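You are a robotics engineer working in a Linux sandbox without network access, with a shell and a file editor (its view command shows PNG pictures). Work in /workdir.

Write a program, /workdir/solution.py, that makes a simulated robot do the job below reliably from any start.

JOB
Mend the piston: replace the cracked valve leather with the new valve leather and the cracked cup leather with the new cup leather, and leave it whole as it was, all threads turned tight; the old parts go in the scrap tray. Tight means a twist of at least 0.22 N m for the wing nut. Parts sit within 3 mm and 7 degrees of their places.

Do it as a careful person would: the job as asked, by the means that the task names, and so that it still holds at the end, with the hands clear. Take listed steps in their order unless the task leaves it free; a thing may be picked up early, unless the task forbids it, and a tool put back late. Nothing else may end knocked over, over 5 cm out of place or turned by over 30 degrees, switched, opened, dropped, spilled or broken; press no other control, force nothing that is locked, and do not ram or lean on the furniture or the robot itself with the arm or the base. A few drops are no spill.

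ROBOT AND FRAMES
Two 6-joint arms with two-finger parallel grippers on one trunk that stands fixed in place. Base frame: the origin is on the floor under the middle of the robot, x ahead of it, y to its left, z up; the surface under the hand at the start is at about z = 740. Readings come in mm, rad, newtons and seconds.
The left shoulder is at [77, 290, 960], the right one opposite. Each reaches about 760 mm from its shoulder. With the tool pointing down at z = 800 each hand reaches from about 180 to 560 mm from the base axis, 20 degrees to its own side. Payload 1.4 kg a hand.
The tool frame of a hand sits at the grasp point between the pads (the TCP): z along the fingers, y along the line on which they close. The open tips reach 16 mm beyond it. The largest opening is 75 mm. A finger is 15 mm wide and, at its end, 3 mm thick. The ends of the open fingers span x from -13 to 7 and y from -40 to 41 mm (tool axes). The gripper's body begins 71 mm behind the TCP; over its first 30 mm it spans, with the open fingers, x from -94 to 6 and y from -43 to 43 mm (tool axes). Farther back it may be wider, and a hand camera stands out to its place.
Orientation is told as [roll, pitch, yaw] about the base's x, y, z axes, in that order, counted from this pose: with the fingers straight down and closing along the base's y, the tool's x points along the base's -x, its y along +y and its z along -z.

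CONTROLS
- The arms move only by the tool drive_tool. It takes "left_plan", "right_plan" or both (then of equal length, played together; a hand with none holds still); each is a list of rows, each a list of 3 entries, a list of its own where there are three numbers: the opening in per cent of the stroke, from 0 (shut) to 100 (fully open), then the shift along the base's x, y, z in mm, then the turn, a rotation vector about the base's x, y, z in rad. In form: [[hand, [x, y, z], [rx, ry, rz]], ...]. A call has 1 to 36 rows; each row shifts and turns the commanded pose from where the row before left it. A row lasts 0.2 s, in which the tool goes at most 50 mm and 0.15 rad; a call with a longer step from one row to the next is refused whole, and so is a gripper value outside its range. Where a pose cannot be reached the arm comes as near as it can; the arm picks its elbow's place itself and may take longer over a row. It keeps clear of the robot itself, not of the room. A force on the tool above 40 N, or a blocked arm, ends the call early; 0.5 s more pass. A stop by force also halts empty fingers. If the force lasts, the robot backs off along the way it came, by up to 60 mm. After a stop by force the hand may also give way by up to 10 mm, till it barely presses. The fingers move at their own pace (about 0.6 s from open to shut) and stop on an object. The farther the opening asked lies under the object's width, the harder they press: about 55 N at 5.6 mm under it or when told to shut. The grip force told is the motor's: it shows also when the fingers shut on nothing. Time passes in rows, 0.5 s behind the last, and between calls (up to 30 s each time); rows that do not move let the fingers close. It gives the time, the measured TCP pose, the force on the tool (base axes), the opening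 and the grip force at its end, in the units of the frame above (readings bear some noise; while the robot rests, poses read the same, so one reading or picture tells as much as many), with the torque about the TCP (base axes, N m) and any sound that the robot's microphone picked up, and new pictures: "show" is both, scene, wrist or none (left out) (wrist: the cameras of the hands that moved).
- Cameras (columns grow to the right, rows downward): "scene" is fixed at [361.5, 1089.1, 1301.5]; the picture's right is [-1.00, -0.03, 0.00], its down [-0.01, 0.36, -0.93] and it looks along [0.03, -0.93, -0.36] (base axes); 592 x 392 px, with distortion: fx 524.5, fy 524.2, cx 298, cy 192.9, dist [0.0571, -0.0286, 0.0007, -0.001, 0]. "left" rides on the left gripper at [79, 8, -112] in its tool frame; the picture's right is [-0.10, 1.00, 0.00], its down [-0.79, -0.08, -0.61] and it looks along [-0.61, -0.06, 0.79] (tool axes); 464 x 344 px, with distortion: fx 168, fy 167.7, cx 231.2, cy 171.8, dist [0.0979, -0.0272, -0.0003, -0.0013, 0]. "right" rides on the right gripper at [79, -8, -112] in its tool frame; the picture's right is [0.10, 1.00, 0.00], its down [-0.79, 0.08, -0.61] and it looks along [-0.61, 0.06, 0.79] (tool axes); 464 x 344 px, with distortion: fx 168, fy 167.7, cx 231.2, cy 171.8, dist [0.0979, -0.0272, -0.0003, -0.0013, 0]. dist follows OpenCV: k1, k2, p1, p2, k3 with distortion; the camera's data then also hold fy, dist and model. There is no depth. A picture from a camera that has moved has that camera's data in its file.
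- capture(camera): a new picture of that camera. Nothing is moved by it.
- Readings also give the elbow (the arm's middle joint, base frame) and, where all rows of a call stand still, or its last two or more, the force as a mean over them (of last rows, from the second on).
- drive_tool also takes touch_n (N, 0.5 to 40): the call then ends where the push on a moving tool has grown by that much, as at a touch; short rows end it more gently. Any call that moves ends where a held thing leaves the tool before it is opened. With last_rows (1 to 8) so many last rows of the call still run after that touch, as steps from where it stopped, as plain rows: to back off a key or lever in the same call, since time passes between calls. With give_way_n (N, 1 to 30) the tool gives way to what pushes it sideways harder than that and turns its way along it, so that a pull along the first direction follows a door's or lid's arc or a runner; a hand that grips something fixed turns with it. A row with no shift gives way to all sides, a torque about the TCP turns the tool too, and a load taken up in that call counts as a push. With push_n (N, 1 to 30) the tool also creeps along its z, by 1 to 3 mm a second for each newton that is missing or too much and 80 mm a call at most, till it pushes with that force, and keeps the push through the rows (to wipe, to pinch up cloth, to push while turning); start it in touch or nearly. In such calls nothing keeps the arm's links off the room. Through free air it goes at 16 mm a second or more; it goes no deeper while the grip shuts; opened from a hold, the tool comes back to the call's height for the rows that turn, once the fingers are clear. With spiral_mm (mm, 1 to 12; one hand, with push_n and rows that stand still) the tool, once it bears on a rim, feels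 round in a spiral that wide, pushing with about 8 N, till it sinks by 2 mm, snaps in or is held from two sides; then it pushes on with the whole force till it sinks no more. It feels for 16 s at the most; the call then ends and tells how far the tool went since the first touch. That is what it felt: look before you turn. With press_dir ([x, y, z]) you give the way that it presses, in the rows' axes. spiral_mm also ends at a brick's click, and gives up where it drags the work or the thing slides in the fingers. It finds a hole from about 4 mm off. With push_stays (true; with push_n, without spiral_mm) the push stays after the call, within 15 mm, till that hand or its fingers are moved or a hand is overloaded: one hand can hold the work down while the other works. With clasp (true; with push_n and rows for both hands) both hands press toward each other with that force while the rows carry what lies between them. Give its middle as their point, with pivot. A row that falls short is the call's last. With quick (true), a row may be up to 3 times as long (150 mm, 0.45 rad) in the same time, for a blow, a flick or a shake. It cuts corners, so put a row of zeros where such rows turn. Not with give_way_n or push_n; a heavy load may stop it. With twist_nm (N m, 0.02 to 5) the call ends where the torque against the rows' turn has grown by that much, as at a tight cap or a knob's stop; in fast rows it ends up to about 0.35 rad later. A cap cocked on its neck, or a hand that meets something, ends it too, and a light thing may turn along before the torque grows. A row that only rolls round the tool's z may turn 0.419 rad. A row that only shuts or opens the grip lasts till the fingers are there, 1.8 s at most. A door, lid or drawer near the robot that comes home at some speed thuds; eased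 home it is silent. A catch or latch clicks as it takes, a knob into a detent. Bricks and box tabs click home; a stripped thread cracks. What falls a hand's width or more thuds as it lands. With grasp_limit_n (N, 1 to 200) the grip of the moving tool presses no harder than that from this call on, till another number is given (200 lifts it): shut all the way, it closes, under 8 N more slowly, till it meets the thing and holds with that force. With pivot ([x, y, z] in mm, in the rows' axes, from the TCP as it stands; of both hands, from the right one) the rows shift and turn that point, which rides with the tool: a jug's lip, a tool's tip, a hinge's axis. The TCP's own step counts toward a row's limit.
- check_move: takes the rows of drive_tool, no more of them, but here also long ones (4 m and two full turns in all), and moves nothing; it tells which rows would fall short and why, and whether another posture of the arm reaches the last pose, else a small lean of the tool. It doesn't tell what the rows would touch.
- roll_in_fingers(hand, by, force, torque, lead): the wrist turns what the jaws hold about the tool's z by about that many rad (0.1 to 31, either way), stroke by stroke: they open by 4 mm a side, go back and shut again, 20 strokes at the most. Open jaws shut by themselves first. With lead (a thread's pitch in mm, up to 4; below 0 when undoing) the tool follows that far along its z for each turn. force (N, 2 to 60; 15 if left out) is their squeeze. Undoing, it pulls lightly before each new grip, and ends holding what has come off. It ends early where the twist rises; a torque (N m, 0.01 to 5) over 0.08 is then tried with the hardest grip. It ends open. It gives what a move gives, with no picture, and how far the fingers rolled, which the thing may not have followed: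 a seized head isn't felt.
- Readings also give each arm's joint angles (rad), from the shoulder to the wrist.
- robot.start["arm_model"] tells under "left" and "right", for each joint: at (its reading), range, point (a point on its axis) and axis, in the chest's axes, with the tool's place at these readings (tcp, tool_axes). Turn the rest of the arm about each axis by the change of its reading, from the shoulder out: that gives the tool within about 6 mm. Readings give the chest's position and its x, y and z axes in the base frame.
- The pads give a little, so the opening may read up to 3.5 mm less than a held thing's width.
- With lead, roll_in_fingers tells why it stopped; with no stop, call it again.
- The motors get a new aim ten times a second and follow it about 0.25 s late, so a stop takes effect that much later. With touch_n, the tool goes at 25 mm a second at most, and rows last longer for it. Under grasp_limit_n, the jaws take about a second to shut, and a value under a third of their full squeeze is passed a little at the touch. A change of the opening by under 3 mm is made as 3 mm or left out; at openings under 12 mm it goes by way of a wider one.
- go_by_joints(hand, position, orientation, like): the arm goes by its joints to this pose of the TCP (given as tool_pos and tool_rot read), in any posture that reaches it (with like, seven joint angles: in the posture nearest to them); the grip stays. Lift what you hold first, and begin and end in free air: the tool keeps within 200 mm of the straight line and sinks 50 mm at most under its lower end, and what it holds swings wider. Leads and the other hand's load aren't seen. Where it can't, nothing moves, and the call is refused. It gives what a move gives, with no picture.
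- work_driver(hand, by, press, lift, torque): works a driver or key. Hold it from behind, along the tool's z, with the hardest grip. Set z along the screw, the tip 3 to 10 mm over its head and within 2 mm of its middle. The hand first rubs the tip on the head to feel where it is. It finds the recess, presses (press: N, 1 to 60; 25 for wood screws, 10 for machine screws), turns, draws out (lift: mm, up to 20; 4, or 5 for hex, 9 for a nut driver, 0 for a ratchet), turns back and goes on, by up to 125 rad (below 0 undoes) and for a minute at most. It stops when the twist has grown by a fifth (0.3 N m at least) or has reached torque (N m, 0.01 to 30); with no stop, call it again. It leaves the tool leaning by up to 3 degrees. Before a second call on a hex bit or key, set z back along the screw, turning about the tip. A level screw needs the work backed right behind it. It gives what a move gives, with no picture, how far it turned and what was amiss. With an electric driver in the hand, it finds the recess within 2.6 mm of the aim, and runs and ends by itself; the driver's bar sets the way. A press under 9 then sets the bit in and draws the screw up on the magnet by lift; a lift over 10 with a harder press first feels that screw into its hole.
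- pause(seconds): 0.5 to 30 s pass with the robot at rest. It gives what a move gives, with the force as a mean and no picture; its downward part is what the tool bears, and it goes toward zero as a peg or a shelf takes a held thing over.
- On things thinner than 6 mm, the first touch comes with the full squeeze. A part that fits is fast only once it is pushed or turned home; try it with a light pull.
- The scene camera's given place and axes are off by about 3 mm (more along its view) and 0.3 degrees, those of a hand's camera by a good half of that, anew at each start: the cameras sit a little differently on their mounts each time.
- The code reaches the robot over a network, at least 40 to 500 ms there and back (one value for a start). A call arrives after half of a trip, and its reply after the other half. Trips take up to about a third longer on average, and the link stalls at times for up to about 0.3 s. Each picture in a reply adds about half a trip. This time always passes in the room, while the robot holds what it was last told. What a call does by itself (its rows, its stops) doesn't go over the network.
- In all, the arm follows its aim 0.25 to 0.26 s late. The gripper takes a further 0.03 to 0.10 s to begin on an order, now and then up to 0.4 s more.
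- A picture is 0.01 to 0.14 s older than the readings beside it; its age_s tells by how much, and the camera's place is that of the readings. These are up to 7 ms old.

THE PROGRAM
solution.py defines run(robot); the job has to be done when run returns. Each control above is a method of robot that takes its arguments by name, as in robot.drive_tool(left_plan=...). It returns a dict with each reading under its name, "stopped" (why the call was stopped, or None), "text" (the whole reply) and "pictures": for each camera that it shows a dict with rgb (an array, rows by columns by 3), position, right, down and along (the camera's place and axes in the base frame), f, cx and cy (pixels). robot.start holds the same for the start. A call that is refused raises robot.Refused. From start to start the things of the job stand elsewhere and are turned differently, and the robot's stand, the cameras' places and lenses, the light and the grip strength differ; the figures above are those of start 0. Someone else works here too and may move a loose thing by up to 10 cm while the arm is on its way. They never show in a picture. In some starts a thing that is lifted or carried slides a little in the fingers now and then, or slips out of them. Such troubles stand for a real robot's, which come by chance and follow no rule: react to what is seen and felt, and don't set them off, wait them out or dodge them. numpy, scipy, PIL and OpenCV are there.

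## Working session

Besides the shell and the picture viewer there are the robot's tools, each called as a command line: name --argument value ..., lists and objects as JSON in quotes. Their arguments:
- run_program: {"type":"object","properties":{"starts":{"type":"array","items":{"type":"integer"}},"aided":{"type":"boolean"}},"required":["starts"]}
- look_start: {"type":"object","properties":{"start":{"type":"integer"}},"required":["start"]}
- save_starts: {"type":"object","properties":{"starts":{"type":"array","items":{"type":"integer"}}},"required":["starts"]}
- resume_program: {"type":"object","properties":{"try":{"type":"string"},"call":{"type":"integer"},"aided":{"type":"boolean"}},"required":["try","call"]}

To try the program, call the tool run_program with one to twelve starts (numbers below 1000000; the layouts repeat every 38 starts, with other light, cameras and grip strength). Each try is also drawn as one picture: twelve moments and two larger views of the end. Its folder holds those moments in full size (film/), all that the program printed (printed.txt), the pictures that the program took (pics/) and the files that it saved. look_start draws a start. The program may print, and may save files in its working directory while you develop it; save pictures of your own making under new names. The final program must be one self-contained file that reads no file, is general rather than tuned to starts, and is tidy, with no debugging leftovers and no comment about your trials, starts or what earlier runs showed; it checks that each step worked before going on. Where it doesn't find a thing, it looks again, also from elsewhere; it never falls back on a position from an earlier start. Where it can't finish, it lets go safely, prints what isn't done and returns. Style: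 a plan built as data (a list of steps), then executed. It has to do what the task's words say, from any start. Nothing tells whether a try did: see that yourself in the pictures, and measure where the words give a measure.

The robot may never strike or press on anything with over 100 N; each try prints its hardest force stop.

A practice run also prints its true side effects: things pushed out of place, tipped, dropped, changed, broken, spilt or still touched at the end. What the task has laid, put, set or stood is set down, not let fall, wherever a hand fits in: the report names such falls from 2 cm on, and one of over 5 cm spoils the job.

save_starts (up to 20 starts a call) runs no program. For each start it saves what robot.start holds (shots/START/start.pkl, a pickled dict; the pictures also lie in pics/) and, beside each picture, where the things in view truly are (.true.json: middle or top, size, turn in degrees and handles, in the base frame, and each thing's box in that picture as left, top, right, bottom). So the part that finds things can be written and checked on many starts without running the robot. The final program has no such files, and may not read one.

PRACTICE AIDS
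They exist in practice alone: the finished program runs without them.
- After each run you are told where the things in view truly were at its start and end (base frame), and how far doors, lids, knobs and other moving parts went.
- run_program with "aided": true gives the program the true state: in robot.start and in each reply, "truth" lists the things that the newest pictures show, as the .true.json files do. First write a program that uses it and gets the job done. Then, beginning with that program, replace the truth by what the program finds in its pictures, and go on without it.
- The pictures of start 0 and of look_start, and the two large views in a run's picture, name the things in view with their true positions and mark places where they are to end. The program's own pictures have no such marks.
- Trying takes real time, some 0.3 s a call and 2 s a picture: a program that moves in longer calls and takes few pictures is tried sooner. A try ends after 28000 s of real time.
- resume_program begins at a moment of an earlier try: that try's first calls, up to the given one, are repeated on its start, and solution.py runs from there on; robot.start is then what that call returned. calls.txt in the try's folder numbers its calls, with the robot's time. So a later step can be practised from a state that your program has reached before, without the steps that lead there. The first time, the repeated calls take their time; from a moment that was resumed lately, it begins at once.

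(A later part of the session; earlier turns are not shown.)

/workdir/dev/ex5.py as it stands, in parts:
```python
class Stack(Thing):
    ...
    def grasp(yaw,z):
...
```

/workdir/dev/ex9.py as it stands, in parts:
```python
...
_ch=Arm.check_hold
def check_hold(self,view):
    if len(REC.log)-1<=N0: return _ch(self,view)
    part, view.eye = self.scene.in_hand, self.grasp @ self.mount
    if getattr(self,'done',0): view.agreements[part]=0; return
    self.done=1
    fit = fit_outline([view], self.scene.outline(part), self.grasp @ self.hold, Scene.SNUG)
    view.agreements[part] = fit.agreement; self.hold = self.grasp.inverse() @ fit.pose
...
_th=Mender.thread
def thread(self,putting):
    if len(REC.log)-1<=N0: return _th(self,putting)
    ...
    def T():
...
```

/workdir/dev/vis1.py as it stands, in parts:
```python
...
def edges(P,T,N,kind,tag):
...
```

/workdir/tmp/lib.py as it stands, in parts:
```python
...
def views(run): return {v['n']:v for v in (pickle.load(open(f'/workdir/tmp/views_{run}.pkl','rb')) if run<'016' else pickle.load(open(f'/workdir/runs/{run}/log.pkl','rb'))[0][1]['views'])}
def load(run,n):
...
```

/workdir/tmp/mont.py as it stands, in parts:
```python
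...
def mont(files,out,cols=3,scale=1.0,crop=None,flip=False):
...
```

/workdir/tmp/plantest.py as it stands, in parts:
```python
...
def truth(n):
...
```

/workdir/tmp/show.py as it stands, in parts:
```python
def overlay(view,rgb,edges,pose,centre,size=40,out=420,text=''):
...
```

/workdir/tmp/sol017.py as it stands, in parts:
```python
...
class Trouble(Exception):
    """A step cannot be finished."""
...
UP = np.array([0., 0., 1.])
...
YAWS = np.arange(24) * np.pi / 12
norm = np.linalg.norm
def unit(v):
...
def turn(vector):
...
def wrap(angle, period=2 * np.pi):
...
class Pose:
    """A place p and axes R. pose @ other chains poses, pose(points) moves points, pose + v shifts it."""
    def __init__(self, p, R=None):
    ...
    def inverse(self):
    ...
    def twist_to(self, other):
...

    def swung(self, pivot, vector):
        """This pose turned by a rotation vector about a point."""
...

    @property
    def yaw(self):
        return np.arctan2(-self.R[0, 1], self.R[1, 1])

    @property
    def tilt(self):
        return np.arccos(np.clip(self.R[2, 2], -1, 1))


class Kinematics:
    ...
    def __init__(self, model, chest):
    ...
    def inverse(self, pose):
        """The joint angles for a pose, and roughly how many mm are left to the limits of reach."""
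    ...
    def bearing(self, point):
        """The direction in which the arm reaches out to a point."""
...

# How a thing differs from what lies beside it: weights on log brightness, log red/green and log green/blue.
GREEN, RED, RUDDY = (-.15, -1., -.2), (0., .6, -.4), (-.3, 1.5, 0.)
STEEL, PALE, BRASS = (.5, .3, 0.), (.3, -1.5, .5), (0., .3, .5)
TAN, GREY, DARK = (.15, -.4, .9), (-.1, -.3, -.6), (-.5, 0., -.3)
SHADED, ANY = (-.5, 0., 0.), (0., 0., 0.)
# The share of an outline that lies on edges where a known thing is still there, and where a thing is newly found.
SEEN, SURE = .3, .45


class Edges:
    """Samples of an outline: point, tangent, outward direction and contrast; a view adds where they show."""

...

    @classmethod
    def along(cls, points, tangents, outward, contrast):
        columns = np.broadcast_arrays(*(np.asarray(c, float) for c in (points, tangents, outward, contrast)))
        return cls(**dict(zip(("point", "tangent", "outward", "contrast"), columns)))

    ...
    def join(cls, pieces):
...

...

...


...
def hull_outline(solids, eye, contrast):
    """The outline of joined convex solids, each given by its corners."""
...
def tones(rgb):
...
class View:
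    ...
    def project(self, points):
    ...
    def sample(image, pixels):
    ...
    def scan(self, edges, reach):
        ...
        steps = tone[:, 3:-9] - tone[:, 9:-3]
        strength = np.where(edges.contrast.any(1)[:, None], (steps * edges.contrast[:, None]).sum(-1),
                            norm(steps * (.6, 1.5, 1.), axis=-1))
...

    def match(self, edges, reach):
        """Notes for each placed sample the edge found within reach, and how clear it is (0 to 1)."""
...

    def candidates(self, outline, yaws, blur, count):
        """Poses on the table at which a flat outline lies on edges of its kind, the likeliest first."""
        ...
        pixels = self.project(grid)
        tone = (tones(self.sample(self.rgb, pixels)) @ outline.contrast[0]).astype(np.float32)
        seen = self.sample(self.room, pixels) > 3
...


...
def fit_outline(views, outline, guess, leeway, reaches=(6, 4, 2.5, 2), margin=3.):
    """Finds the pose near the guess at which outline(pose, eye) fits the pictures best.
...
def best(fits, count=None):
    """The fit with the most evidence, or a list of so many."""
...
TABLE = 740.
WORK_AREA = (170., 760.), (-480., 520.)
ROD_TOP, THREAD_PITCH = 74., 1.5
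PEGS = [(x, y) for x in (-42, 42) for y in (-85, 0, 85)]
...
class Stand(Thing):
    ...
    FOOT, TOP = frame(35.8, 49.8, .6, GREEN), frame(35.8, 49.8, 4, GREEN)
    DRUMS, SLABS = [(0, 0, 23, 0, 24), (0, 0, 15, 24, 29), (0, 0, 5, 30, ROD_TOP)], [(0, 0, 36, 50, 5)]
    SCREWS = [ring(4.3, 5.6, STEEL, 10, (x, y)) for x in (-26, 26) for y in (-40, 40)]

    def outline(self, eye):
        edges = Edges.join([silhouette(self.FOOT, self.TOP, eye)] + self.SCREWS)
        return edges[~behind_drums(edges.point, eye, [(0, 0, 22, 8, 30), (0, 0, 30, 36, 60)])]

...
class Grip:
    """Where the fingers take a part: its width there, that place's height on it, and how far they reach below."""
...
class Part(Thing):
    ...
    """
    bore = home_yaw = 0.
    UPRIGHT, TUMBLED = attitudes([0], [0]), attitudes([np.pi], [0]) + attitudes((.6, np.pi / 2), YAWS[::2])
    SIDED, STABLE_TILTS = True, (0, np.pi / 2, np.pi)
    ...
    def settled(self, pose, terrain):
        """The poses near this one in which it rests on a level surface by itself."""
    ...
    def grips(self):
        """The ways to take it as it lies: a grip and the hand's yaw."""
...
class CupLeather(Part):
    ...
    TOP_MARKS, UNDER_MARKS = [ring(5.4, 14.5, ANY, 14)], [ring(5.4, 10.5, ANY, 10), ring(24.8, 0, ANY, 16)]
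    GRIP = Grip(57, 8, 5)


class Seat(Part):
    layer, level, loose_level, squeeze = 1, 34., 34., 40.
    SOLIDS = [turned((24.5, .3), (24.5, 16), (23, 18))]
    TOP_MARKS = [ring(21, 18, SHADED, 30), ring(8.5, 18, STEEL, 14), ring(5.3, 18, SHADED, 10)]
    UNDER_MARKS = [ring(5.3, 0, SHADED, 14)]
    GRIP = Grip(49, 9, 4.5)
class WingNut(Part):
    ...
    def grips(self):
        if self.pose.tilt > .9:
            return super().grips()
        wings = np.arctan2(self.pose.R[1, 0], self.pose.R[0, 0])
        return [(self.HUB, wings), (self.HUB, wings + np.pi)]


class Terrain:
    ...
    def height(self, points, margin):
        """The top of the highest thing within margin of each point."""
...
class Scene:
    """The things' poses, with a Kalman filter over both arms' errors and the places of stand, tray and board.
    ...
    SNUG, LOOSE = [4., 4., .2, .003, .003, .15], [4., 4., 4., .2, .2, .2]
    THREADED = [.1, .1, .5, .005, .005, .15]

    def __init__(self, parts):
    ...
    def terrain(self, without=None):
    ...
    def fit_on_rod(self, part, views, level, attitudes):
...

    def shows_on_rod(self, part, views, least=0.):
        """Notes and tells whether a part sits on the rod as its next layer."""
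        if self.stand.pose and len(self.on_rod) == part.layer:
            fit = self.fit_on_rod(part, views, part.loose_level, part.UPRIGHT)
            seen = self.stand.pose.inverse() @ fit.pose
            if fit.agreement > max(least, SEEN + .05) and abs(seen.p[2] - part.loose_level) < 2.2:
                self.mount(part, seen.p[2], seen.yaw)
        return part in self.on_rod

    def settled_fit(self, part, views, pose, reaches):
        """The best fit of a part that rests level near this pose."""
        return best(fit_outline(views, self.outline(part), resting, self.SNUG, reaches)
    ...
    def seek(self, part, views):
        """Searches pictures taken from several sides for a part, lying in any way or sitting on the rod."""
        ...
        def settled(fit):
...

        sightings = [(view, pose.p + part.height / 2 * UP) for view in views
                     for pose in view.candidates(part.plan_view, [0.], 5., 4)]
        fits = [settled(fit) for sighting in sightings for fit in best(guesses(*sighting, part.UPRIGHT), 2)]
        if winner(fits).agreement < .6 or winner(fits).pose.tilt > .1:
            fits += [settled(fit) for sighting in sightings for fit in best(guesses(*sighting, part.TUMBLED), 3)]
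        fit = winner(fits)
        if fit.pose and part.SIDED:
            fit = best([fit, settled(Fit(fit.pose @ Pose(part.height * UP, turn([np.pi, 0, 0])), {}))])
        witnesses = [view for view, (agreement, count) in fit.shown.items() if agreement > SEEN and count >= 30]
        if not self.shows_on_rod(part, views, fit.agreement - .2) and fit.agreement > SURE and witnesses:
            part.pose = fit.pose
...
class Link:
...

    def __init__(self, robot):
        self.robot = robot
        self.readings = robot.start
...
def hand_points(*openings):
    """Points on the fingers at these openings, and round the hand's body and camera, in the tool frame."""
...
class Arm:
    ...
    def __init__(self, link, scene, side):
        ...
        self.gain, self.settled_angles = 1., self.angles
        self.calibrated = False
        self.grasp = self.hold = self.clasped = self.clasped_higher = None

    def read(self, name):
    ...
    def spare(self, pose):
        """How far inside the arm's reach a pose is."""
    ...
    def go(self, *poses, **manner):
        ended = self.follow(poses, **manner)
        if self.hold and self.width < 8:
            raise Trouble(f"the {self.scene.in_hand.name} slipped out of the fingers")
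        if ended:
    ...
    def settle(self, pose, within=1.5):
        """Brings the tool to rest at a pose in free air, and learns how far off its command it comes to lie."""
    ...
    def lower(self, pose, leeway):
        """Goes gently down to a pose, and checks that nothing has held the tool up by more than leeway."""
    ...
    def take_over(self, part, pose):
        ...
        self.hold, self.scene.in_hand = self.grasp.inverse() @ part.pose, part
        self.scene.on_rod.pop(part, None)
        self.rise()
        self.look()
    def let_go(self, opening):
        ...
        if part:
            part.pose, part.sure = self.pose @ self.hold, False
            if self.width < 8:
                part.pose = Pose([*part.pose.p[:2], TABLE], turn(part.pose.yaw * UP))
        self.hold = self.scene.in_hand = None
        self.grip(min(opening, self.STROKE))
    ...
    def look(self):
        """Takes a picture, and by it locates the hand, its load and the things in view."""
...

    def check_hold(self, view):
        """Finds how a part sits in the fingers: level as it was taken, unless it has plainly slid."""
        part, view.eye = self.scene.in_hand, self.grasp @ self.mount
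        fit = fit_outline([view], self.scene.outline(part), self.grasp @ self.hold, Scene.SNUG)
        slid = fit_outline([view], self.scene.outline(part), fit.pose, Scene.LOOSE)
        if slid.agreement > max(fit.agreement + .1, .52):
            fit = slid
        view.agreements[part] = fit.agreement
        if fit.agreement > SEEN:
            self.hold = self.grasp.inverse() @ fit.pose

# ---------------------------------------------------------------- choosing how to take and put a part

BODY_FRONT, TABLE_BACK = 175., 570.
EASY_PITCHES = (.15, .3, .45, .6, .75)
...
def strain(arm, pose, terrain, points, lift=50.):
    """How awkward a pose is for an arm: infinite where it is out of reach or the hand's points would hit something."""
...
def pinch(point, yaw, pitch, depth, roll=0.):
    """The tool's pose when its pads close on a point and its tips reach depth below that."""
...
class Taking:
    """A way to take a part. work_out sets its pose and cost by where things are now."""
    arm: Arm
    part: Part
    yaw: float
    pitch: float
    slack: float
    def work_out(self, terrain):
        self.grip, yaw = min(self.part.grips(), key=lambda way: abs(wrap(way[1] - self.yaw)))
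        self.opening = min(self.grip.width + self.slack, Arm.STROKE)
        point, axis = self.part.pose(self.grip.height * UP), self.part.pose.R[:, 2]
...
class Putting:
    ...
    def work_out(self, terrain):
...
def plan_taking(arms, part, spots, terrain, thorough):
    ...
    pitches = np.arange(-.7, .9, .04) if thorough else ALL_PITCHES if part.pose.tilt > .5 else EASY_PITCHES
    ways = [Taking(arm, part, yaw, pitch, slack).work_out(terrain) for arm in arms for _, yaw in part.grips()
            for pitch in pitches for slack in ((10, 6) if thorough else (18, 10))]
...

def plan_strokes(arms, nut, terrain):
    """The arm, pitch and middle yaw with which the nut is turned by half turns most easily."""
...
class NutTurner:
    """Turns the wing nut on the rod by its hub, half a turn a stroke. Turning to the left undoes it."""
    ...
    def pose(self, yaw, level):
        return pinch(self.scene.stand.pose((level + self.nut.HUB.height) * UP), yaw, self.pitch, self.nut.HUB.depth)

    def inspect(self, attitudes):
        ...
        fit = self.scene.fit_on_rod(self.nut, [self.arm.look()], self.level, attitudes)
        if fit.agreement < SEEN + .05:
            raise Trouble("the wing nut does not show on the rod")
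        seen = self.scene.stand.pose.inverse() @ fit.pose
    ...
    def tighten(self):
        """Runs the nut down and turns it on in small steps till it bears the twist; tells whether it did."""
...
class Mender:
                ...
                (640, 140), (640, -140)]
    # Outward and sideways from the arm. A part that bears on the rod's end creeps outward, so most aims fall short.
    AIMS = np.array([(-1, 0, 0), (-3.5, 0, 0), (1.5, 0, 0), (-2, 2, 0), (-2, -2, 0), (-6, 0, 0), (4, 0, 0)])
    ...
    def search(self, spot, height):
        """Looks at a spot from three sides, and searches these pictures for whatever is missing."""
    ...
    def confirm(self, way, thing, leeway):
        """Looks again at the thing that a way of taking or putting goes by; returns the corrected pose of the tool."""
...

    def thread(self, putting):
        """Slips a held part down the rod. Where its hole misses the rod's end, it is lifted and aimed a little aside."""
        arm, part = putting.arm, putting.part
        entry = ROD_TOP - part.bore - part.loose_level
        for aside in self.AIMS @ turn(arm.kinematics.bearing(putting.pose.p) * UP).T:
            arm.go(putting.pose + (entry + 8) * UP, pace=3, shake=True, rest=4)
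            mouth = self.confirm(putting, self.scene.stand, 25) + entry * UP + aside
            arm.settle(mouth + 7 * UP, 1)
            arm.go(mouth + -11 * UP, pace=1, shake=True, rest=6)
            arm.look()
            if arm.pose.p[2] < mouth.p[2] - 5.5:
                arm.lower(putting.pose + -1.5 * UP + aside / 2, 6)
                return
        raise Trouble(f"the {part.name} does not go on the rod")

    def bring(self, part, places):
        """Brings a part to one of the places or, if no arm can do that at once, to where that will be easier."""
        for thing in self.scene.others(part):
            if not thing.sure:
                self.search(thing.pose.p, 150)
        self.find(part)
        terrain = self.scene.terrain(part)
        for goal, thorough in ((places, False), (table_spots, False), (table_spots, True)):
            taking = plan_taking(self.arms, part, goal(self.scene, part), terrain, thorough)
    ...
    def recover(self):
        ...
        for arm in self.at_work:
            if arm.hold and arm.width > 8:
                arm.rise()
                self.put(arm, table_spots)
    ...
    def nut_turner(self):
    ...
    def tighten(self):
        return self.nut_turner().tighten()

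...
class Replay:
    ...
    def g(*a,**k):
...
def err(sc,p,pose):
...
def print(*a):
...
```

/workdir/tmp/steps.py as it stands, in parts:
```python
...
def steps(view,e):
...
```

```bash
cd /workdir && cp -r src src_v2 && cat > tmp/edit4.py <<'E'
import sys; sys.path.insert(0,'dev'); from sub import *
cut('b','# How a thing differs','# The share of an outline','''# How a thing differs from what lies beside it: weights on log brightness, log red/green and log green/blue.
# Brass and leather look different in glare and in shade, so either of two contrasts counts.
GREEN, RED, RUDDY = (-.15, -1., -.2), (0., .6, -.4), (-.3, 1.5, 0.)
STEEL, PALE, DARK = (.5, .3, 0.), (.3, -1.5, .5), (-.5, 0., -.3)
SHADED, ANY = (-.5, 0., 0.), (0., 0., 0.)
BRASS = (0., .3, .5), (.2, -.1, .4)
TAN = (.15, -.4, .9), (.15, 1.3, 0.)
GREY = (-.1, -.3, -.6), (-.15, .3, -.6)
''')
cut('b','        columns = np.broadcast_arrays','\n    @classmethod\n    def join','''        points, tangents, outward = np.broadcast_arrays(*(np.asarray(c, float) for c in (points, tangents, outward)))
        return cls(point=points, tangent=tangents, outward=outward, contrast=np.resize(contrast, (len(points), 2, 3)))
''')
sub('b',"edges.contrast.any(1)[:, None], (steps * edges.contrast[:, None]).sum(-1),","edges.contrast.any((1, 2))[:, None], (steps @ edges.contrast.swapaxes(1, 2)).max(-1),")
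sub('b',"def candidates(self, outline, yaws, blur, count):","def candidates(self, outline, yaws, blur, count, contrast=0):")
sub('b',"@ outline.contrast[0])","@ outline.contrast[0, contrast])")
sub('c',"ROD_TOP, THREAD_PITCH = 74., 1.5","ROD_TOP, THREAD_PITCH = 71., 1.5")
sub('c',"(0, 0, 5, 30, ROD_TOP)]","(0, 0, 5, 30, ROD_TOP + 3)]")
sub('c','''        if self.pose.tilt > .9:
            return super().grips()
        wings = np.arctan2(self.pose.R[1, 0], self.pose.R[0, 0])
        return [(self.HUB, wings), (self.HUB, wings + np.pi)]
''','''        wings = np.arctan2(self.pose.R[1, 0], self.pose.R[0, 0])
        by_hub = [(self.HUB, wings), (self.HUB, wings + np.pi)] if self.pose.tilt < .9 else []
        return by_hub + (super().grips() if self.pose.tilt > .25 else [])
''')
sub('c','''    def outline(self, eye):
        marks = self.TOP''','''    def perched(self):
        """Poses, in the stand's frame, in which it hangs askew on the rod's end."""
        return [Pose(ROD_TOP * UP, turn(yaw * UP)) @ Pose([6, 0, -3], turn([0, .5, 0])) @ Pose(-self.bore * UP, axes)
                for yaw in YAWS[::3] for axes in self.UPRIGHT[::2]]

    def outline(self, eye):
        marks = self.TOP''')
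cut('d','    def shows_on_rod','    def settled_fit','''    def shows_on_rod(self, part, views, least=0.):
        """Notes and tells whether a part sits on the rod as its next layer."""
        if self.stand.pose and len(self.on_rod) == part.layer:
            fit = best(self.fit_on_rod(part, views, level, part.UPRIGHT)
                       for level in np.arange(part.level, part.loose_level + 1, 4.5))
            seen = fit.pose and self.stand.pose.inverse() @ fit.pose
            if fit.agreement > max(least, SURE) and part.level - 2.2 < seen.p[2] < part.loose_level + 2.2:
                self.mount(part, seen.p[2], seen.yaw)
        return part in self.on_rod

''')
sub('d','''        sightings = [(view, pose.p + part.height / 2 * UP) for view in views
                     for pose in view.candidates(part.plan_view, [0.], 5., 4)]
''','''        sightings = [(view, pose.p + part.height / 2 * UP) for view in views for contrast in (0, 1)
                     for pose in view.candidates(part.plan_view, [0.], 5., 4 - 2 * contrast, contrast)]
''')
sub('d','''part.TUMBLED), 3)]
''','''part.TUMBLED), 3)]
            fits += [settled(fit) for fit in best((fit_outline(views, outline, self.stand.pose @ perch, self.LOOSE, (7, 4))
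                                                   for perch in part.perched()), 3)]
''')
sub('f','''    part: Part
    yaw: float''','''    part: Part
    grip: Grip
    yaw: float''')
sub('f','''        self.grip, yaw = min(self.part.grips(), key=lambda way: abs(wrap(way[1] - self.yaw)))
''','''        self.grip, yaw = min(self.part.grips(), key=lambda way: abs(wrap(way[1] - self.yaw)) + (way[0] != self.grip))
''')
sub('f',"Taking(arm, part, yaw, pitch, slack).work_out(terrain) for arm in arms for _, yaw in part.grips()","Taking(arm, part, grip, yaw, pitch, slack).work_out(terrain) for arm in arms for grip, yaw in part.grips()")
cut('f','def plan_strokes',None,'''def stroke_pose(arm, hub, yaw, pitch):
    """The tool's pose on the nut's hub. Where the arm is too short for it, the hand leans a little to the shoulder."""
    pose = pinch(hub, yaw, pitch, WingNut.HUB.depth)
    lean = np.clip((10 - arm.spare(pose)) / 250, 0, .06)
    return pose.swung(hub, turn(arm.kinematics.bearing(hub) * UP) @ (0, -lean, 0))


def plan_strokes(arms, nut, terrain):
    """The arm, pitch and middle yaw with which the nut is turned by half turns most easily."""
    hub, points = nut.pose(nut.HUB.height * UP), hand_points(nut.HUB.width, NutTurner.OPENING)

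    def cost(way):
        arm, pitch, middle = way
        poses = [stroke_pose(arm, hub, middle + swing, pitch) for swing in np.linspace(-1.65, 1.65, 7)]
        return sum(strain(arm, pose, terrain, points, 15) + 60 * abs(pose.R[2, 1]) for pose in poses)

    chosen = min(((arm, pitch, arm.kinematics.bearing(hub) + swing) for arm in arms
                  for pitch in (.2, .25, .3, .4, .5) for swing in (-.25, -.1, 0, .1, .25)), key=cost)
    if cost(chosen) == np.inf:
        raise Trouble("no arm can turn the wing nut")
    return chosen
''')
sub('g',"return pinch(self.scene.stand.pose((level + self.nut.HUB.height) * UP), yaw, self.pitch, self.nut.HUB.depth)","return stroke_pose(self.arm, self.scene.stand.pose((level + self.nut.HUB.height) * UP), yaw, self.pitch)")
E
python3 tmp/edit4.py && cat > tmp/t5.py <<'E'
# in-hand estimator test on recorded holds
exec(open('/workdir/tmp/lib.py').read())
import re
np.set_printoptions(precision=1,sign=' ',floatmode='fixed')
OUT=[]
for d in sorted(glob.glob('runs/015_*')+glob.glob('runs/017_*')):
    run=d[5:]; V=views(run); ns=sorted(V); Z={}; clasps=[]; z={}
    for m in open(f'runs/{run}/notes.txt'):
        if m.startswith('   #'):
            n=int(m.split()[0][1:])
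            if 'capture' in m: Z[n]=z.get(m.split()[2][0])
            else: Z[n]=z[m.split()[2]]=eval(re.search(r'-> (\[.*?\])',m).group(1))[2]
        if m.startswith(' CLASP'): clasps.append(n)
    for i,n in enumerate(ns):
        v=V[n]
        if not v['held']: continue
        sc,P,view=load(run,n); p=sc.in_hand; first=not V[ns[i-1]]['held']
        mount=Pose(*v['mount']); tool=view.eye@mount.inverse()
        if first:
            pre=V[ns[i-1]]; grasp=Pose(*v['grasp']); pose=Pose(*pre['parts'][p.name][0])
            if run<'016': grasp=grasp+((Pose(*pre['eye'])@mount.inverse()).p[2]+Z[max(k for k in clasps if k<n)]-Z[pre['n']]-grasp.p[2]+(.75 if p is P['nut'] and pre['parts'][p.name][2] else 0))*UP
            if p is P['nut'] and pre['parts'][p.name][2]: pose=Pose(pose.p+.75*UP,turn(grasp.yaw*UP))
            flat=pose.tilt<.05
        view.eye=grasp@mount; o=sc.outline(p)
        f=fit_outline([view],o,pose,Scene.SNUG if first else [.03,.03,4,.001,.001,.15]); g=fit_outline([view],o,f.pose,Scene.LOOSE); k=fit_outline([view],o,pose,[.01]*3+[.0001]*3,(2,))
        R=turn(-tool.yaw*UP); err=lambda q: R@((tool@grasp.inverse()@q)(p.height/2*UP)-p.true)
        OUT.append(dict(run=run,n=n,name=p.name,first=first,over=norm((p.true-sc.stand.pose.p)[:2])<12 and v['tag']=='G',keep=k.agreement,a=f.agreement,loose=g.agreement,dz=(f.pose.p-pose.p)[2],e0=err(pose),e=err(f.pose),T=p.truth['tilt'],flat=flat,pitch=-grasp.R[2,0],k=0 if first else OUT[-1]['k']+1))
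        if first: pose=f.pose
    views.cache_clear()
pickle.dump(OUT,open('tmp/t5.pkl','wb'))
E
time python3 tmp/t5.py; cat > tmp/t5b.py <<'E'
import pickle,numpy as np
np.set_printoptions(precision=2,suppress=True,linewidth=200)
O=pickle.load(open('tmp/t5.pkl','rb'))
for name in sorted({o['name'] for o in O}):
    L=[o for o in O if o['name']==name]; F=[o for o in L if o['first']]; N=[o for o in L if not o['first']]; R=[o for o in N if o['over'] and o['k']==2]
    print(name,len(F),'first a',np.percentile([o['a'] for o in F],[0,10,50]),'later a',np.percentile([o['a'] for o in N],[0,10,50]),'loose gain',np.percentile([o['loose']-o['a'] for o in L],[50,90,100]),'dz',np.percentile([o['dz'] for o in N],[0,5,50,95,100]))
    if R: print('    err kept',np.mean([o['e0'] for o in R],0),np.std([o['e0'] for o in R],0),'refit',np.mean([o['e'] for o in R],0),np.std([o['e'] for o in R],0),len(R))
for o in O:
    if abs(o['dz'])>1.6 or o['loose']-o['a']>.18 or o['a']<.4: print(o['run'],o['n'],o['name'][:9],o['k'],'%.2f %.2f %.2f dz %.1f'%(o['keep'],o['a'],o['loose'],o['dz']),o['e0'].round(),'T',o['T'],'' if o['flat'] else 'lean')
E
python3 tmp/t5b.py
```

```text
cracked cup leather 24 first a [0.64 0.71 0.77] later a [0.68 0.76 0.79] loose gain [0.01 0.05 0.13] dz [-1.57 -0.11  0.01  0.21  0.21]
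cracked valve leather 24 first a [0.65 0.69 0.75] later a [0.56 0.65 0.73] loose gain [0.02 0.07 0.22] dz [-0.44 -0.21  0.03  0.17  0.22]
new cup leather 34 first a [0.5  0.57 0.69] later a [0.21 0.34 0.57] loose gain [0.08 0.2  0.54] dz [-4.33 -1.77 -0.28  0.46  1.64]
    err kept [ 0.89  0.17 -0.49] [1.39 0.46 1.32] refit [ 0.83  0.18 -1.06] [1.36 0.46 1.16] 32
new valve leather 28 first a [0.36 0.42 0.64] later a [0.41 0.55 0.76] loose gain [0.02 0.1  0.41] dz [-1.62 -0.63 -0.11  0.52  1.01]
    err kept [ 0.44  0.11 -0.15] [1.29 0.44 0.86] refit [ 0.44  0.11 -0.3 ] [1.29 0.44 0.77] 25
valve seat 51 first a [0.62 0.66 0.72] later a [0.64 0.67 0.71] loose gain [0.03 0.06 0.09] dz [-1.3  -0.18  0.03  0.22  0.4 ]
    err kept [ 0.61  0.11 -0.75] [0.69 0.57 0.64] refit [ 0.61  0.11 -0.75] [0.69 0.57 0.52] 22
wing nut 44 first a [0.54 0.61 0.68] later a [0.47 0.55 0.64] loose gain [0.01 0.06 0.16] dz [-4.71 -2.54 -0.01  0.55  0.79]
    err kept [ 0.58 -0.04 -0.79] [0.61 0.58 0.93] refit [ 0.58 -0.04 -0.9 ] [0.61 0.58 0.62] 19
015_start0 249 new cup l 3 0.17 0.31 0.85 dz 0.7 [-3. -1. -0.] T 12 
015_start14 225 new valve 0 0.35 0.36 0.57 dz -0.1 [0. 2. 2.] T 0 lean
015_start14 230 new valve 2 0.49 0.54 0.81 dz -1.5 [-1. -0.  2.] T 1 lean
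015_start4 287 new valve 1 0.34 0.41 0.83 dz -1.6 [ 3.  1. -0.] T 6 
015_start7 144 wing nut 1 0.40 0.70 0.63 dz -3.9 [-0.  1.  4.] T 1 
015_start9 127 wing nut 1 0.35 0.63 0.60 dz -4.7 [0. 2. 6.] T 0 
015_start9 132 wing nut 2 0.36 0.65 0.63 dz -4.7 [0. 2. 6.] T 1 
015_start9 198 new valve 0 0.34 0.39 0.45 dz 0.0 [ 6. -1.  0.] T 0 
017_start15 334 wing nut 2 0.42 0.68 0.69 dz -2.5 [-1. -1.  2.] T 0 
017_start15 340 wing nut 3 0.40 0.69 0.71 dz -2.6 [-0. -0.  2.] T 0 
017_start19 200 new valve 0 0.16 0.36 0.58 dz 0.1 [ 3. -1. -3.] T 1 
017_start19 249 new cup l 1 0.19 0.51 0.57 dz -4.1 [ 3. -0.  2.] T 1 lean
017_start19 252 new cup l 2 0.11 0.47 0.47 dz -4.2 [ 3. -0.  4.] T 4 lean
017_start19 255 new cup l 3 0.09 0.40 0.36 dz -4.3 [3. 0. 1.] T 3 lean
017_start19 259 new cup l 4 0.18 0.52 0.77 dz -3.9 [3. 2. 3.] T 1 lean
017_start19 276 new cup l 1 0.45 0.44 0.71 dz -0.4 [ 1.  0. -2.] T 5 
017_start19 286 new cup l 4 0.33 0.32 0.80 dz 0.1 [ 1.  2. -0.] T 2 
017_start19 327 new cup l 8 0.50 0.51 0.77 dz 0.1 [ 1.  1. -0.] T 1 
017_start19 344 new cup l 1 0.44 0.43 0.66 dz -0.5 [ 1. -0. -2.] T 6 
017_start19 355 new cup l 4 0.35 0.32 0.77 dz 0.6 [ 1.  2. -0.] T 2 
017_start19 383 new cup l 4 0.33 0.33 0.75 dz 0.1 [ 1.  2. -1.] T 3 
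017_start19 410 new cup l 4 0.33 0.28 0.78 dz -1.8 [-0.  1.  4.] T 5 
017_start19 437 new cup l 4 0.26 0.27 0.75 dz -0.3 [ 1.  2. -0.] T 2 
017_start19 483 new cup l 1 0.36 0.34 0.48 dz -0.2 [0. 1. 2.] T 0 
017_start19 486 new cup l 2 0.37 0.32 0.39 dz -1.4 [0. 0. 2.] T 0 
017_start19 493 new cup l 4 0.41 0.31 0.50 dz -1.8 [0. 0. 1.] T 0 
017_start19 506 new cup l 8 0.39 0.35 0.47 dz -1.1 [0. 0. 1.] T 0 
017_start19 510 new cup l 9 0.27 0.43 0.55 dz -2.1 [0. 0. 1.] T 1 
017_start19 512 new cup l 10 0.39 0.37 0.47 dz -0.7 [0. 0. 1.] T 0 
017_start19 516 new cup l 11 0.36 0.34 0.35 dz -0.3 [-0.  1.  1.] T 0 
017_start19 518 new cup l 12 0.36 0.32 0.47 dz -1.4 [-0.  0.  1.] T 0 
017_start19 526 new cup l 15 0.37 0.36 0.49 dz -2.0 [ 0. -0. -1.] T 1 
017_start35 268 new cup l 3 0.25 0.32 0.65 dz 0.7 [ 0.  0. -0.] T 2 
017_start35 270 new cup l 4 0.14 0.27 0.69 dz 1.6 [ 1.  0. -1.] T 2 
017_start35 276 new cup l 5 0.17 0.21 0.75 dz 1.2 [ 1.  0. -1.] T 1 
017_start35 278 new cup l 6 0.13 0.35 0.77 dz 1.6 [ 0.  1. -1.] T 1 
017_start35 282 new cup l 7 0.29 0.32 0.66 dz 0.2 [ 1.  1. -1.] T 1 
017_start4 198 new valve 1 0.53 0.59 0.77 dz 0.6 [0. 2. 1.] T 1 
017_start4 298 new cup l 5 0.26 0.39 0.36 dz -0.9 [0. 1. 1.] T 0 lean
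017_start5 239 new cup l 1 0.58 0.57 0.78 dz -0.2 [-1. -0.  0.] T 0 
017_start8 251 new cup l 0 0.35 0.50 0.77 dz -0.4 [ 2.  3. -0.] T 0 
017_start9 170 cracked v 1 0.55 0.56 0.78 dz 0.1 [-1.  1. -1.] T 1 
real	0m29.726s
user	0m27.769s
sys	0m1.330s
```

```bash
cd /workdir && cat > tmp/edit5.py <<'E'
import sys; sys.path.insert(0,'dev'); from sub import *
sub('c',"    bore = home_yaw = 0.\n","    bore = home_yaw = squash = 0.\n")
sub('c','''    GRIP = Grip(57, 8, 5)
''','''    GRIP = Grip(57, 8, 5)

    def solids(self, eye):
        """The fingers press its skirt in, across the hand camera's line of sight."""
        across = unit(np.cross(UP, eye))
        dent = self.corners @ across / self.radius * self.squash * (1 - self.corners[:, 2] / self.height)
        return [self.corners - SQ * np.outer(dent, across)]
''')
sub('c','''    def outline(self, eye):
        marks = self.TOP_MARKS if eye[2] > self.height else self.UNDER_MARKS
        return Edges.join([hull_outline(self.SOLIDS, eye, self.contrast)] + marks)
''','''    def solids(self, eye):
        return self.SOLIDS

    def outline(self, eye):
        marks = self.TOP_MARKS if eye[2] > self.height else self.UNDER_MARKS
        return Edges.join([hull_outline(self.solids(eye), eye, self.contrast)] + marks)
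''')
E
python3 tmp/edit5.py
python3 - <<'E'
s=open('/workdir/tmp/t5.py').read()
s=s.replace("OUT=[]","OUT=[]; SQ=float(sys.argv[1])").replace("        view.eye=grasp@mount;","        p.squash=max(p.GRIP.width-v['width'],0)\n        view.eye=grasp@mount;")
s=s.replace("Scene.SNUG if first else","Scene.SNUG if first or ref<.55 else").replace("        if first: pose=f.pose","        if first or ref<.55: pose=f.pose; ref=f.agreement")
s=s.replace("if not v['held']: continue","if not v['held'] or sys.argv[2] not in v['held']: continue")
open('/workdir/tmp/t5.py','w').write(s)
E
for q in .4 .55 .7; do python3 tmp/t5.py $q "new cup"; python3 tmp/t5b.py | head -2; done;  python3 tmp/t5.py 0 "new valve"; python3 tmp/t5b.py | head -2
```

```text
new cup leather 34 first a [0.55 0.63 0.76] later a [0.24 0.45 0.64] loose gain [0.03 0.14 0.64] dz [-4.12 -1.76 -0.26  0.39  1.36]
    err kept [ 0.61  0.21 -0.43] [1.25 0.38 1.3 ] refit [ 0.55  0.22 -0.92] [1.22 0.38 1.17] 32
new cup leather 34 first a [0.57 0.63 0.75] later a [0.17 0.42 0.63] loose gain [0.04 0.17 0.67] dz [-4.36 -1.82 -0.24  0.39  0.85]
    err kept [ 0.36  0.21 -0.35] [1.25 0.36 1.3 ] refit [ 0.3   0.22 -0.85] [1.22 0.36 1.19] 32
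new cup leather 34 first a [0.52 0.59 0.72] later a [0.15 0.4  0.58] loose gain [0.06 0.2  0.59] dz [-3.53 -1.57 -0.26  0.53  1.06]
    err kept [-0.07  0.21 -0.25] [1.49 0.46 1.51] refit [-0.08  0.21 -0.61] [1.4  0.44 1.6 ] 32
new valve leather 28 first a [0.36 0.42 0.64] later a [0.41 0.55 0.76] loose gain [0.03 0.08 0.41] dz [-1.62 -0.57 -0.08  0.41  1.01]
    err kept [ 0.39  0.09 -0.14] [1.23 0.49 0.83] refit [ 0.41  0.09 -0.27] [1.3  0.48 0.8 ] 25
```

```bash
cd /workdir && cat > tmp/edit6.py <<'E'
import sys; sys.path.insert(0,'dev'); from sub import *
sub('c','''        dent = self.corners @ across / self.radius * self.squash * (1 - self.corners[:, 2] / self.height)
        return [self.corners - SQ * np.outer(dent, across)]''','''        dent = self.corners @ across * self.squash / self.GRIP.width * (1 - self.corners[:, 2] / self.height)
        return [self.corners - np.outer(dent, across)]''')
sub('d',"    THREADED = [.1, .1, .5, .005, .005, .15]\n","    THREADED, SLID = [.1, .1, .5, .005, .005, .15], [.03, .03, 4., .001, .001, .15]\n")
cut('e','    def check_hold',None,'''    def check_hold(self, view):
        """Finds how a part sits in the fingers: as it was taken, unless it has plainly slid down or tipped."""
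        part, view.eye = self.scene.in_hand, self.grasp @ self.mount
        outline, before = self.scene.outline(part), self.grasp @ self.hold
        fit = fit_outline([view], outline, before, Scene.SLID if self.hold_known else Scene.SNUG)
        tipped = fit_outline([view], outline, fit.pose, Scene.LOOSE)
        if tipped.agreement > max(fit.agreement + .27, .6):
            fit = tipped
        view.agreements[part] = fit.agreement
        moved = norm(before.twist_to(fit.pose) * (1, 1, 1, 20, 20, 0)) > 1.5
        if fit.agreement > (SURE if self.hold_known else SEEN) and (moved or not self.hold_known):
            self.hold = self.grasp.inverse() @ fit.pose
            self.hold_known |= fit.agreement > SURE + .1
''')
sub('e',"        self.calibrated = False\n","        self.calibrated = self.hold_known = False\n")
sub('e','''        self.scene.on_rod.pop(part, None)
''','''        self.hold_known, part.squash = False, max(self.clasped.width - self.width, 0)
        self.scene.on_rod.pop(part, None)
''')
sub('e','''            part.pose, part.sure = self.pose @ self.hold, False
            if self.width < 8:
                part.pose = Pose([*part.pose.p[:2], TABLE], turn(part.pose.yaw * UP))
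''','''            part.pose, part.sure, part.squash = self.pose @ self.hold, False, 0.
            if not self.loaded:
                floor = self.scene.terrain().height(part.pose.p, 15)
                part.pose = Pose([*part.pose.p[:2], floor], turn(part.pose.yaw * UP))
''')
sub('e','''    @property
    def pose(self):
''','''    @property
    def loaded(self):
        """Whether the part that was taken is still between the fingers."""
        return bool(self.hold) and self.width > .55 * self.clasped.width

    @property
    def pose(self):
''')
sub('e',"        if self.hold and self.width < 8:\n","        if self.hold and not self.loaded:\n")
sub('g','''            if arm.hold and arm.width > 8:
''','''            if arm.loaded:
''')
cut('g','    # Outward and sideways','\n    def __init__(self, robot)','')
cut('g','    def thread','    def bring','''    def thread(self, putting):
        """Slips a held part down the rod. Where its hole misses the rod's end, it is lifted and aimed a little aside.

        The aims spiral outward, most widely along the camera's line of sight. They fall a little short, since the
        soft arm stretches when the part bears on the rod.
        """
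        arm, part = putting.arm, putting.part
        entry = ROD_TOP - part.bore - part.loose_level
        short = turn(arm.kinematics.bearing(putting.pose.p) * UP) @ (-1, 0, 0)
        for peck in range(30):
            arm.go(putting.pose + (entry + 7) * UP, pace=3, shake=True, rest=4)
            spread = np.sqrt(peck) * np.array([1.15 * np.cos(2.4 * peck), .6 * np.sin(2.4 * peck), 0])
            aside = short + turn(putting.pose.yaw * UP) @ (spread + (.5, 0, 0))
            mouth = self.confirm(putting, self.scene.stand, 25) + entry * UP + aside
            arm.settle(mouth + 5 * UP, 1)
            arm.go(mouth + -8 * UP, pace=1, shake=True, rest=6)
            arm.look()
            if part.pose(part.bore * UP)[2] < TABLE + ROD_TOP - 3.7:
                arm.lower(putting.work_out(self.scene.terrain()).pose + -1.5 * UP + aside / 2, 6.5)
                return
        raise Trouble(f"the {part.name} does not go on the rod")

''')
sub('g','''        if fit.agreement < SEEN + .05:
            raise''','''        if fit.agreement < SEEN + .1:
            self.nut.sure = False
            del self.scene.on_rod[self.nut]
            raise''')
sub('g',"        return self.nut_turner().tighten()","        return self.fit(self.nut) and self.nut_turner().tighten()")
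E
python3 tmp/edit6.py; cat > tmp/t6.py <<'E'
# seek on recorded searches
exec(open('/workdir/tmp/lib.py').read())
import re
for run in sys.argv[3:]:
    L=[l for l in open(f'runs/{run}/notes.txt') if not l.startswith('   #')]; G=[]; done=0
    for l in L:
        m=re.match(r'  G(\d+)',l)
        if m: G.append(int(m.group(1)))
        m=re.match(r'  seek (\w+) sure (\w+) (\S+) ev (\S+)',l)
        if m and re.match(sys.argv[1],m.group(1)) and done<int(sys.argv[2]):
            done+=1; k=m.group(1); S=[load(run,n) for n in G[-3:]]; sc,P,_=S[-1]; p=P[k]; p.pose=None; p.sure=False; sc.on_rod.pop(p,None)
            t0=time.time(); f=sc.seek(p,[l[2] for l in S])
            print(run[9:],G[-1],k,f'was {m.group(2)[0]} {m.group(3)}/{m.group(4)} now',str(p.sure)[0],f'{f.agreement:.2f}/{f.evidence:.0f}',f.pose and (f.pose(p.height/2*UP)-p.true).round().astype(int),f.pose and f"T{np.degrees(f.pose.tilt):.0f}/{p.truth['tilt']}",'ONROD'*(p in sc.on_rod),f'{time.time()-t0:.0f}s')
E
python3 tmp/t6.py nut 7 017_start9 > tmp/o1 & python3 tmp/t6.py nut 7 017_start4 >tmp/o2; wait; cat tmp/o1 tmp/o2
```

```text
9 280 nut was F 0.20/-4 now T 0.60/89 [0 1 0] T35/35  17s
9 286 nut was F 0.31/2 now T 0.62/87 [-1  2 -1] T32/35  18s
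9 292 nut was F 0.41/5 now T 0.69/69 [0 0 0] T34/35  20s
9 298 nut was F 0.41/12 now F 0.70/39 [ 1  1 -2] T34/35  25s
9 304 nut was F 0.55/10 now T 0.63/31 [ 0  4 -3] T32/35 ONROD 19s
9 310 nut was F 0.34/3 now T 0.66/74 [0 0 0] T34/35  16s
9 316 nut was F 0.54/18 now F 0.55/25 [-1  2 -2] T42/35  19s
4 341 nut was F 0.31/1 now T 0.64/102 [-1  0  0] T34/35  14s
4 347 nut was F 0.35/5 now T 0.64/90 [-1 -1  0] T34/35  22s
4 353 nut was F 0.48/11 now T 0.61/68 [0 0 0] T34/35  22s
4 359 nut was F 0.35/6 now T 0.61/93 [-1  0  0] T34/35  14s
4 365 nut was F 0.38/4 now T 0.59/54 [ 0  1 -1] T34/35  20s
4 371 nut was F 0.52/17 now F 0.62/41 [-1  0  1] T37/35  21s
4 377 nut was F 0.31/1 now T 0.63/89 [-1  0  0] T35/35  13s
```

```bash
cd /workdir && python3 - <<'E'
import sys; sys.path.insert(0,'dev'); from sub import *
sub('d','''        if self.stand.pose and len(self.on_rod) == part.layer:
''','''        views = [view for view in views if norm(view.eye.p - self.stand.pose(part.level * UP)) < 280]
        if len(self.on_rod) == part.layer:
''')
sub('d','''            if fit.agreement > max(least, SURE) and part.level - 2.2 < seen.p[2] < part.loose_level + 2.2:
''','''            plain = fit.agreement > max(least, SURE) and fit.count >= 40
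            if plain and part.level - 2.2 < seen.p[2] < part.loose_level + 2.2:
''')
sub('d','''        if not self.shows_on_rod(part, views, fit.agreement - .2) and''','''        askew = fit.pose is not None and fit.pose.tilt > .2 and norm((fit.pose.p - self.stand.pose.p)[:2]) < 25
        rival = fit.agreement - (.02 if askew else .2)
        if not self.shows_on_rod(part, views, rival) and''')
E
cat > tmp/t7.py <<'E'
# on-rod agreement: true cases and absent/askew cases
exec(open('/workdir/tmp/lib.py').read())
import re
T={};F={}
for d in sorted(glob.glob('runs/017_*')):
    run=d[5:]; txt=open(d+'/notes.txt').read(); V=views(run); ns=sorted(V)
    def ag(n,k):
        sc,P,view=load(run,n); p=P[k]; sc.on_rod.pop(p,None); sc.in_hand=None
        f=best(sc.fit_on_rod(p,[view],l,p.UPRIGHT) for l in np.arange(p.level,p.loose_level+1,4.5)); return f'{f.agreement:.2f}'[1:]+(f'/{f.count}' if f.count<50 else ''),p
    for n,k in re.findall(r'  G(\d+) .*\n  (\w+) on rod .*\n  verify',txt):
        a,p=ag(int(n),k); (T if p.truth['tilt']<5 else F).setdefault(k,[]).append(a+'!'*(p.truth['tilt']>5))
        nx={'nval':'seat','seat':'ncup','ncup':'nut'}.get(k)
        if nx: F.setdefault(nx,[]).append(ag(int(n),nx)[0])
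    n=[n for n in ns if V[n]['held']=='new valve leather' and V[n]['tag']=='G'][-2]; F.setdefault('nval',[]).append(ag(n,'nval')[0])
    views.cache_clear()
for k in T: print(k,'true',*sorted(T[k]),' false',*sorted(F[k]))
E
python3 tmp/t7.py > tmp/o1 & python3 tmp/t6.py '(ncup|nval|seat|o)' 6 017_start{1,4,5,8,9,14,15,19,25,27,31,35} > tmp/o2; wait; cat tmp/o1; paste - - < tmp/o2 | column -t -s$'\t'
```

```text
nval true .71/36 .72/38 .72/40 .74/39 .75/36 .80/36 .80/38 .80/38 .84/36 .84/39 .86/36 .88/36  false .07/41 .08/39 .13/40 .15/40 .16/39 .16/41 .17/41 .19/41 .20/38 .21/39 .21/39 .25/39
seat true .55 .56 .58 .58 .59 .60 .60 .60 .62 .63 .64 .66  false .04 .04 .05 .06 .07 .07 .07 .09 .10 .13 .15 .16
ncup true .55 .61 .62 .62/48 .64 .64 .65 .67 .68 .70 .81  false .17 .17 .18 .18 .19 .21 .21 .21 .22 .25 .25 .26
nut true .57 .60 .63 .65 .65 .66 .69 .70 .72  false .18 .21 .23 .23 .23 .23 .23 .24 .24 .25 .27 .43! .51!bash: column: command not found
```

```bash
cd /workdir && sed 's/was //; s/now //; s/  */ /g' tmp/o2 | paste - - | expand -t 58
```

```text
1 21 ncup F 0.76/104 F 0.77/106 [-1 1 0] T0/0 1s          1 21 nval F 0.66/42 F 0.66/42 [1 0 0] T0/0 1s
1 27 ncup F 0.66/26 F 0.67/27 [0 0 0] T0/0 1s             1 27 nval T 0.63/48 T 0.62/48 [0 1 0] T0/0 1s
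1 33 ncup T 0.81/114 T 0.81/114 [-1 1 0] T0/0 1s          4 21 ncup F 0.58/36 F 0.56/42 [ 3 0 -5] T165/17 6s
4 21 nval T 0.63/52 T 0.63/52 [1 2 0] T0/0 1s             4 27 ncup T 0.75/94 T 0.75/94 [1 0 0] T18/17 5s
4 269 ncup T 0.69/85 T 0.69/86 [1 0 0] T18/17 5s          5 21 ncup T 0.78/109 T 0.79/110 [-1 0 0] T0/0 1s
5 21 nval F 0.80/54 F 0.80/54 [0 1 0] T0/0 1s             5 27 nval T 0.70/61 T 0.70/61 [0 1 0] T0/0 1s
8 21 ncup T 0.77/89 T 0.77/88 [-1 2 0] T0/0 1s            8 21 nval F 0.56/33 F 0.56/33 [1 1 0] T0/0 2s
8 27 nval T 0.59/44 T 0.59/43 [0 1 0] T0/0 5s             9 21 ncup F 0.45/23 F 0.65/45 [0 0 0] T0/0 1s
9 21 nval T 0.66/58 T 0.67/58 [0 0 0] T0/0 2s             9 27 ncup T 0.64/65 T 0.74/85 [0 0 0] T0/0 1s
14 21 ncup F 0.39/14 F 0.78/50 [ 158 -385 -3] T31/16 5s   14 21 nval T 0.74/55 T 0.74/56 [0 1 0] T0/0 1s
14 27 ncup F 0.36/7 F 0.70/42 [ 158 -388 -5] T29/16 6s    14 33 ncup F 0.49/23 F 0.49/23 [ 308 -235 6] T51/16 7s
14 39 ncup F 0.41/9 F 0.55/26 [ 219 -372 5] T41/16 6s     14 45 ncup F 0.54/26 F 0.61/33 [ 272 -451 3] T38/16 6s
15 21 ncup F 0.92/87 F 0.93/87 [0 1 0] T0/0 1s            15 21 nval F 0.58/39 F 0.58/39 [-1 1 0] T0/0 3s
15 27 ncup F 0.73/62 F 0.77/68 [0 2 0] T0/0 1s            15 27 nval T 0.61/49 T 0.61/49 [-1 1 0] T0/0 1s
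15 33 ncup T 0.85/111 T 0.86/114 [0 1 0] T0/0 1s          19 21 ncup F 0.55/39 F 0.66/41 [ 3 -2 -2] T13/13 6s
19 21 nval F 0.59/25 F 0.75/52 [1 1 0] T0/0 1s            19 27 ncup F 0.47/22 T 0.64/69 [ 1 0 -1] T13/13 7s
19 27 nval F 0.45/7 F 0.71/33 [ -21 -317 -23] T29/0 4s    19 33 ncup F 0.56/36 F 0.72/59 [1 0 0] T14/13 6s
19 33 nval T 0.69/57 T 0.69/57 [1 1 0] T0/0 1s            25 21 ncup F 0.72/57 F 0.74/59 [0 0 0] T0/0 1s
25 21 nval T 0.67/59 T 0.67/59 [-1 1 0] T0/0 3s           25 27 ncup T 0.78/95 T 0.79/96 [0 0 0] T0/0 1s
25 221 seat T 0.63/107 T 0.63/107 [-1 0 0] T0/0 1s        25 253 ncup T 0.80/109 T 0.82/113 [1 0 0] T0/0 1s
27 21 ncup F 0.71/93 F 0.71/92 [-2 -1 0] T0/0 1s          27 21 nval F 0.57/32 F 0.56/31 [-1 2 0] T0/0 2s
27 27 ncup F 0.57/19 F 0.66/25 [-2 -1 0] T0/0 1s          27 27 nval T 0.61/45 T 0.61/45 [-2 3 0] T0/0 1s
27 33 ncup T 0.78/107 T 0.78/107 [-2 -1 0] T0/0 1s        31 21 ncup F 0.78/108 F 0.78/107 [0 2 0] T0/0 1s
31 21 nval F 0.73/45 F 0.73/45 [1 1 0] T0/0 1s            31 27 ncup F 0.53/17 F 0.53/17 [2 1 0] T0/0 5s
31 27 nval T 0.65/50 T 0.64/50 [2 1 0] T0/0 1s            31 33 ncup T 0.81/113 T 0.81/113 [1 2 0] T0/0 1s
35 21 ncup F 0.90/90 F 0.90/89 [1 0 0] T0/0 1s            35 21 nval T 0.75/72 T 0.75/72 [0 1 0] T0/0 3s
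35 27 ncup T 0.82/95 T 0.82/94 [ 0 -1 0] T0/0 1s          35 248 ncup T 0.85/114 T 0.89/121 [ 0 -1 0] T0/0 1s
```

```bash
cd /workdir && cat > tmp/a.py <<'E'
exec(open('/workdir/tmp/lib.py').read())
D=pickle.load(open('tmp/steps.pkl','rb'))
for k in D: print(k,np.percentile(np.concatenate(D[k][0])[:,1,4],[1,50,95,99]),np.percentile([np.median(s[:,1,4]) for s in D[k][0]],[0,100]),'gb',np.percentile([np.median(s[:,1,5]) for s in D[k][0]],[0,50,100]),'rg-gb',np.percentile(np.concatenate(D[k][0])[:,1,4:]@(1,-1),[50,95,99]))
ims=[]
for run,ns,k in (('017_start14',(17,19,21),'ncup'),('017_start14',(41,43,45),'ncup'),('017_start19',(23,25,27),'nval')):
    S=[load(run,n) for n in ns]; sc,P,_=S[-1]; p=P[k]; p.pose=None; p.sure=False
    f=sc.seek(p,[l[2] for l in S]); view=max(f.shown,key=lambda v:np.prod(f.shown[v]))
    ims.append(overlay(view,view.raw,sc.outline(p)(f.pose,view.eye.p),f.pose,f.pose.p,70,300,''))
    print(tones(view.sample(view.rgb,view.project(f.pose([[12,0,7],[-12,0,7]]))[None])).round(2).tolist())
mont(ims,'tmp/m.png',3)
E
python3 tmp/a.py
```

```text
nut [0.12 0.49 0.73 0.86] [0.18 0.82] gb [0.35 0.95 1.25] rg-gb [-0.47 -0.15  0.03]
ocup [0.16 0.4  1.16 1.25] [0.19 1.04] gb [0.11 0.28 0.49] rg-gb [0.12 0.74 0.84]
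seat [0.19 0.54 0.72 0.8 ] [0.34 0.78] gb [0.66 0.94 1.18] rg-gb [-0.4  -0.17 -0.06]
oval [0.13 0.33 0.82 1.15] [0.13 1.  ] gb [0.14 0.28 0.41] rg-gb [0.04 0.51 0.8 ]
nval [0.26 0.44 0.58 0.65] [0.27 0.62] gb [0.53 0.7  0.79] rg-gb [-0.29 -0.08 -0.01]
ncup [0.24 0.44 0.62 0.69] [0.27 0.6 ] gb [0.48 0.69 1.04] rg-gb [-0.26 -0.06  0.04]
[[[3.990000009536743, 1.2000000476837158, 0.5], [4.079999923706055, 1.25, 0.5600000023841858]]]
[[[4.440000057220459, 0.4699999988079071, 0.6100000143051147], [4.460000038146973, 0.44999998807907104, 0.5600000023841858]]]
[[[4.159999847412109, 1.1699999570846558, 0.36000001430511475], [4.019999980926514, 1.1799999475479126, 0.38999998569488525]]]
```

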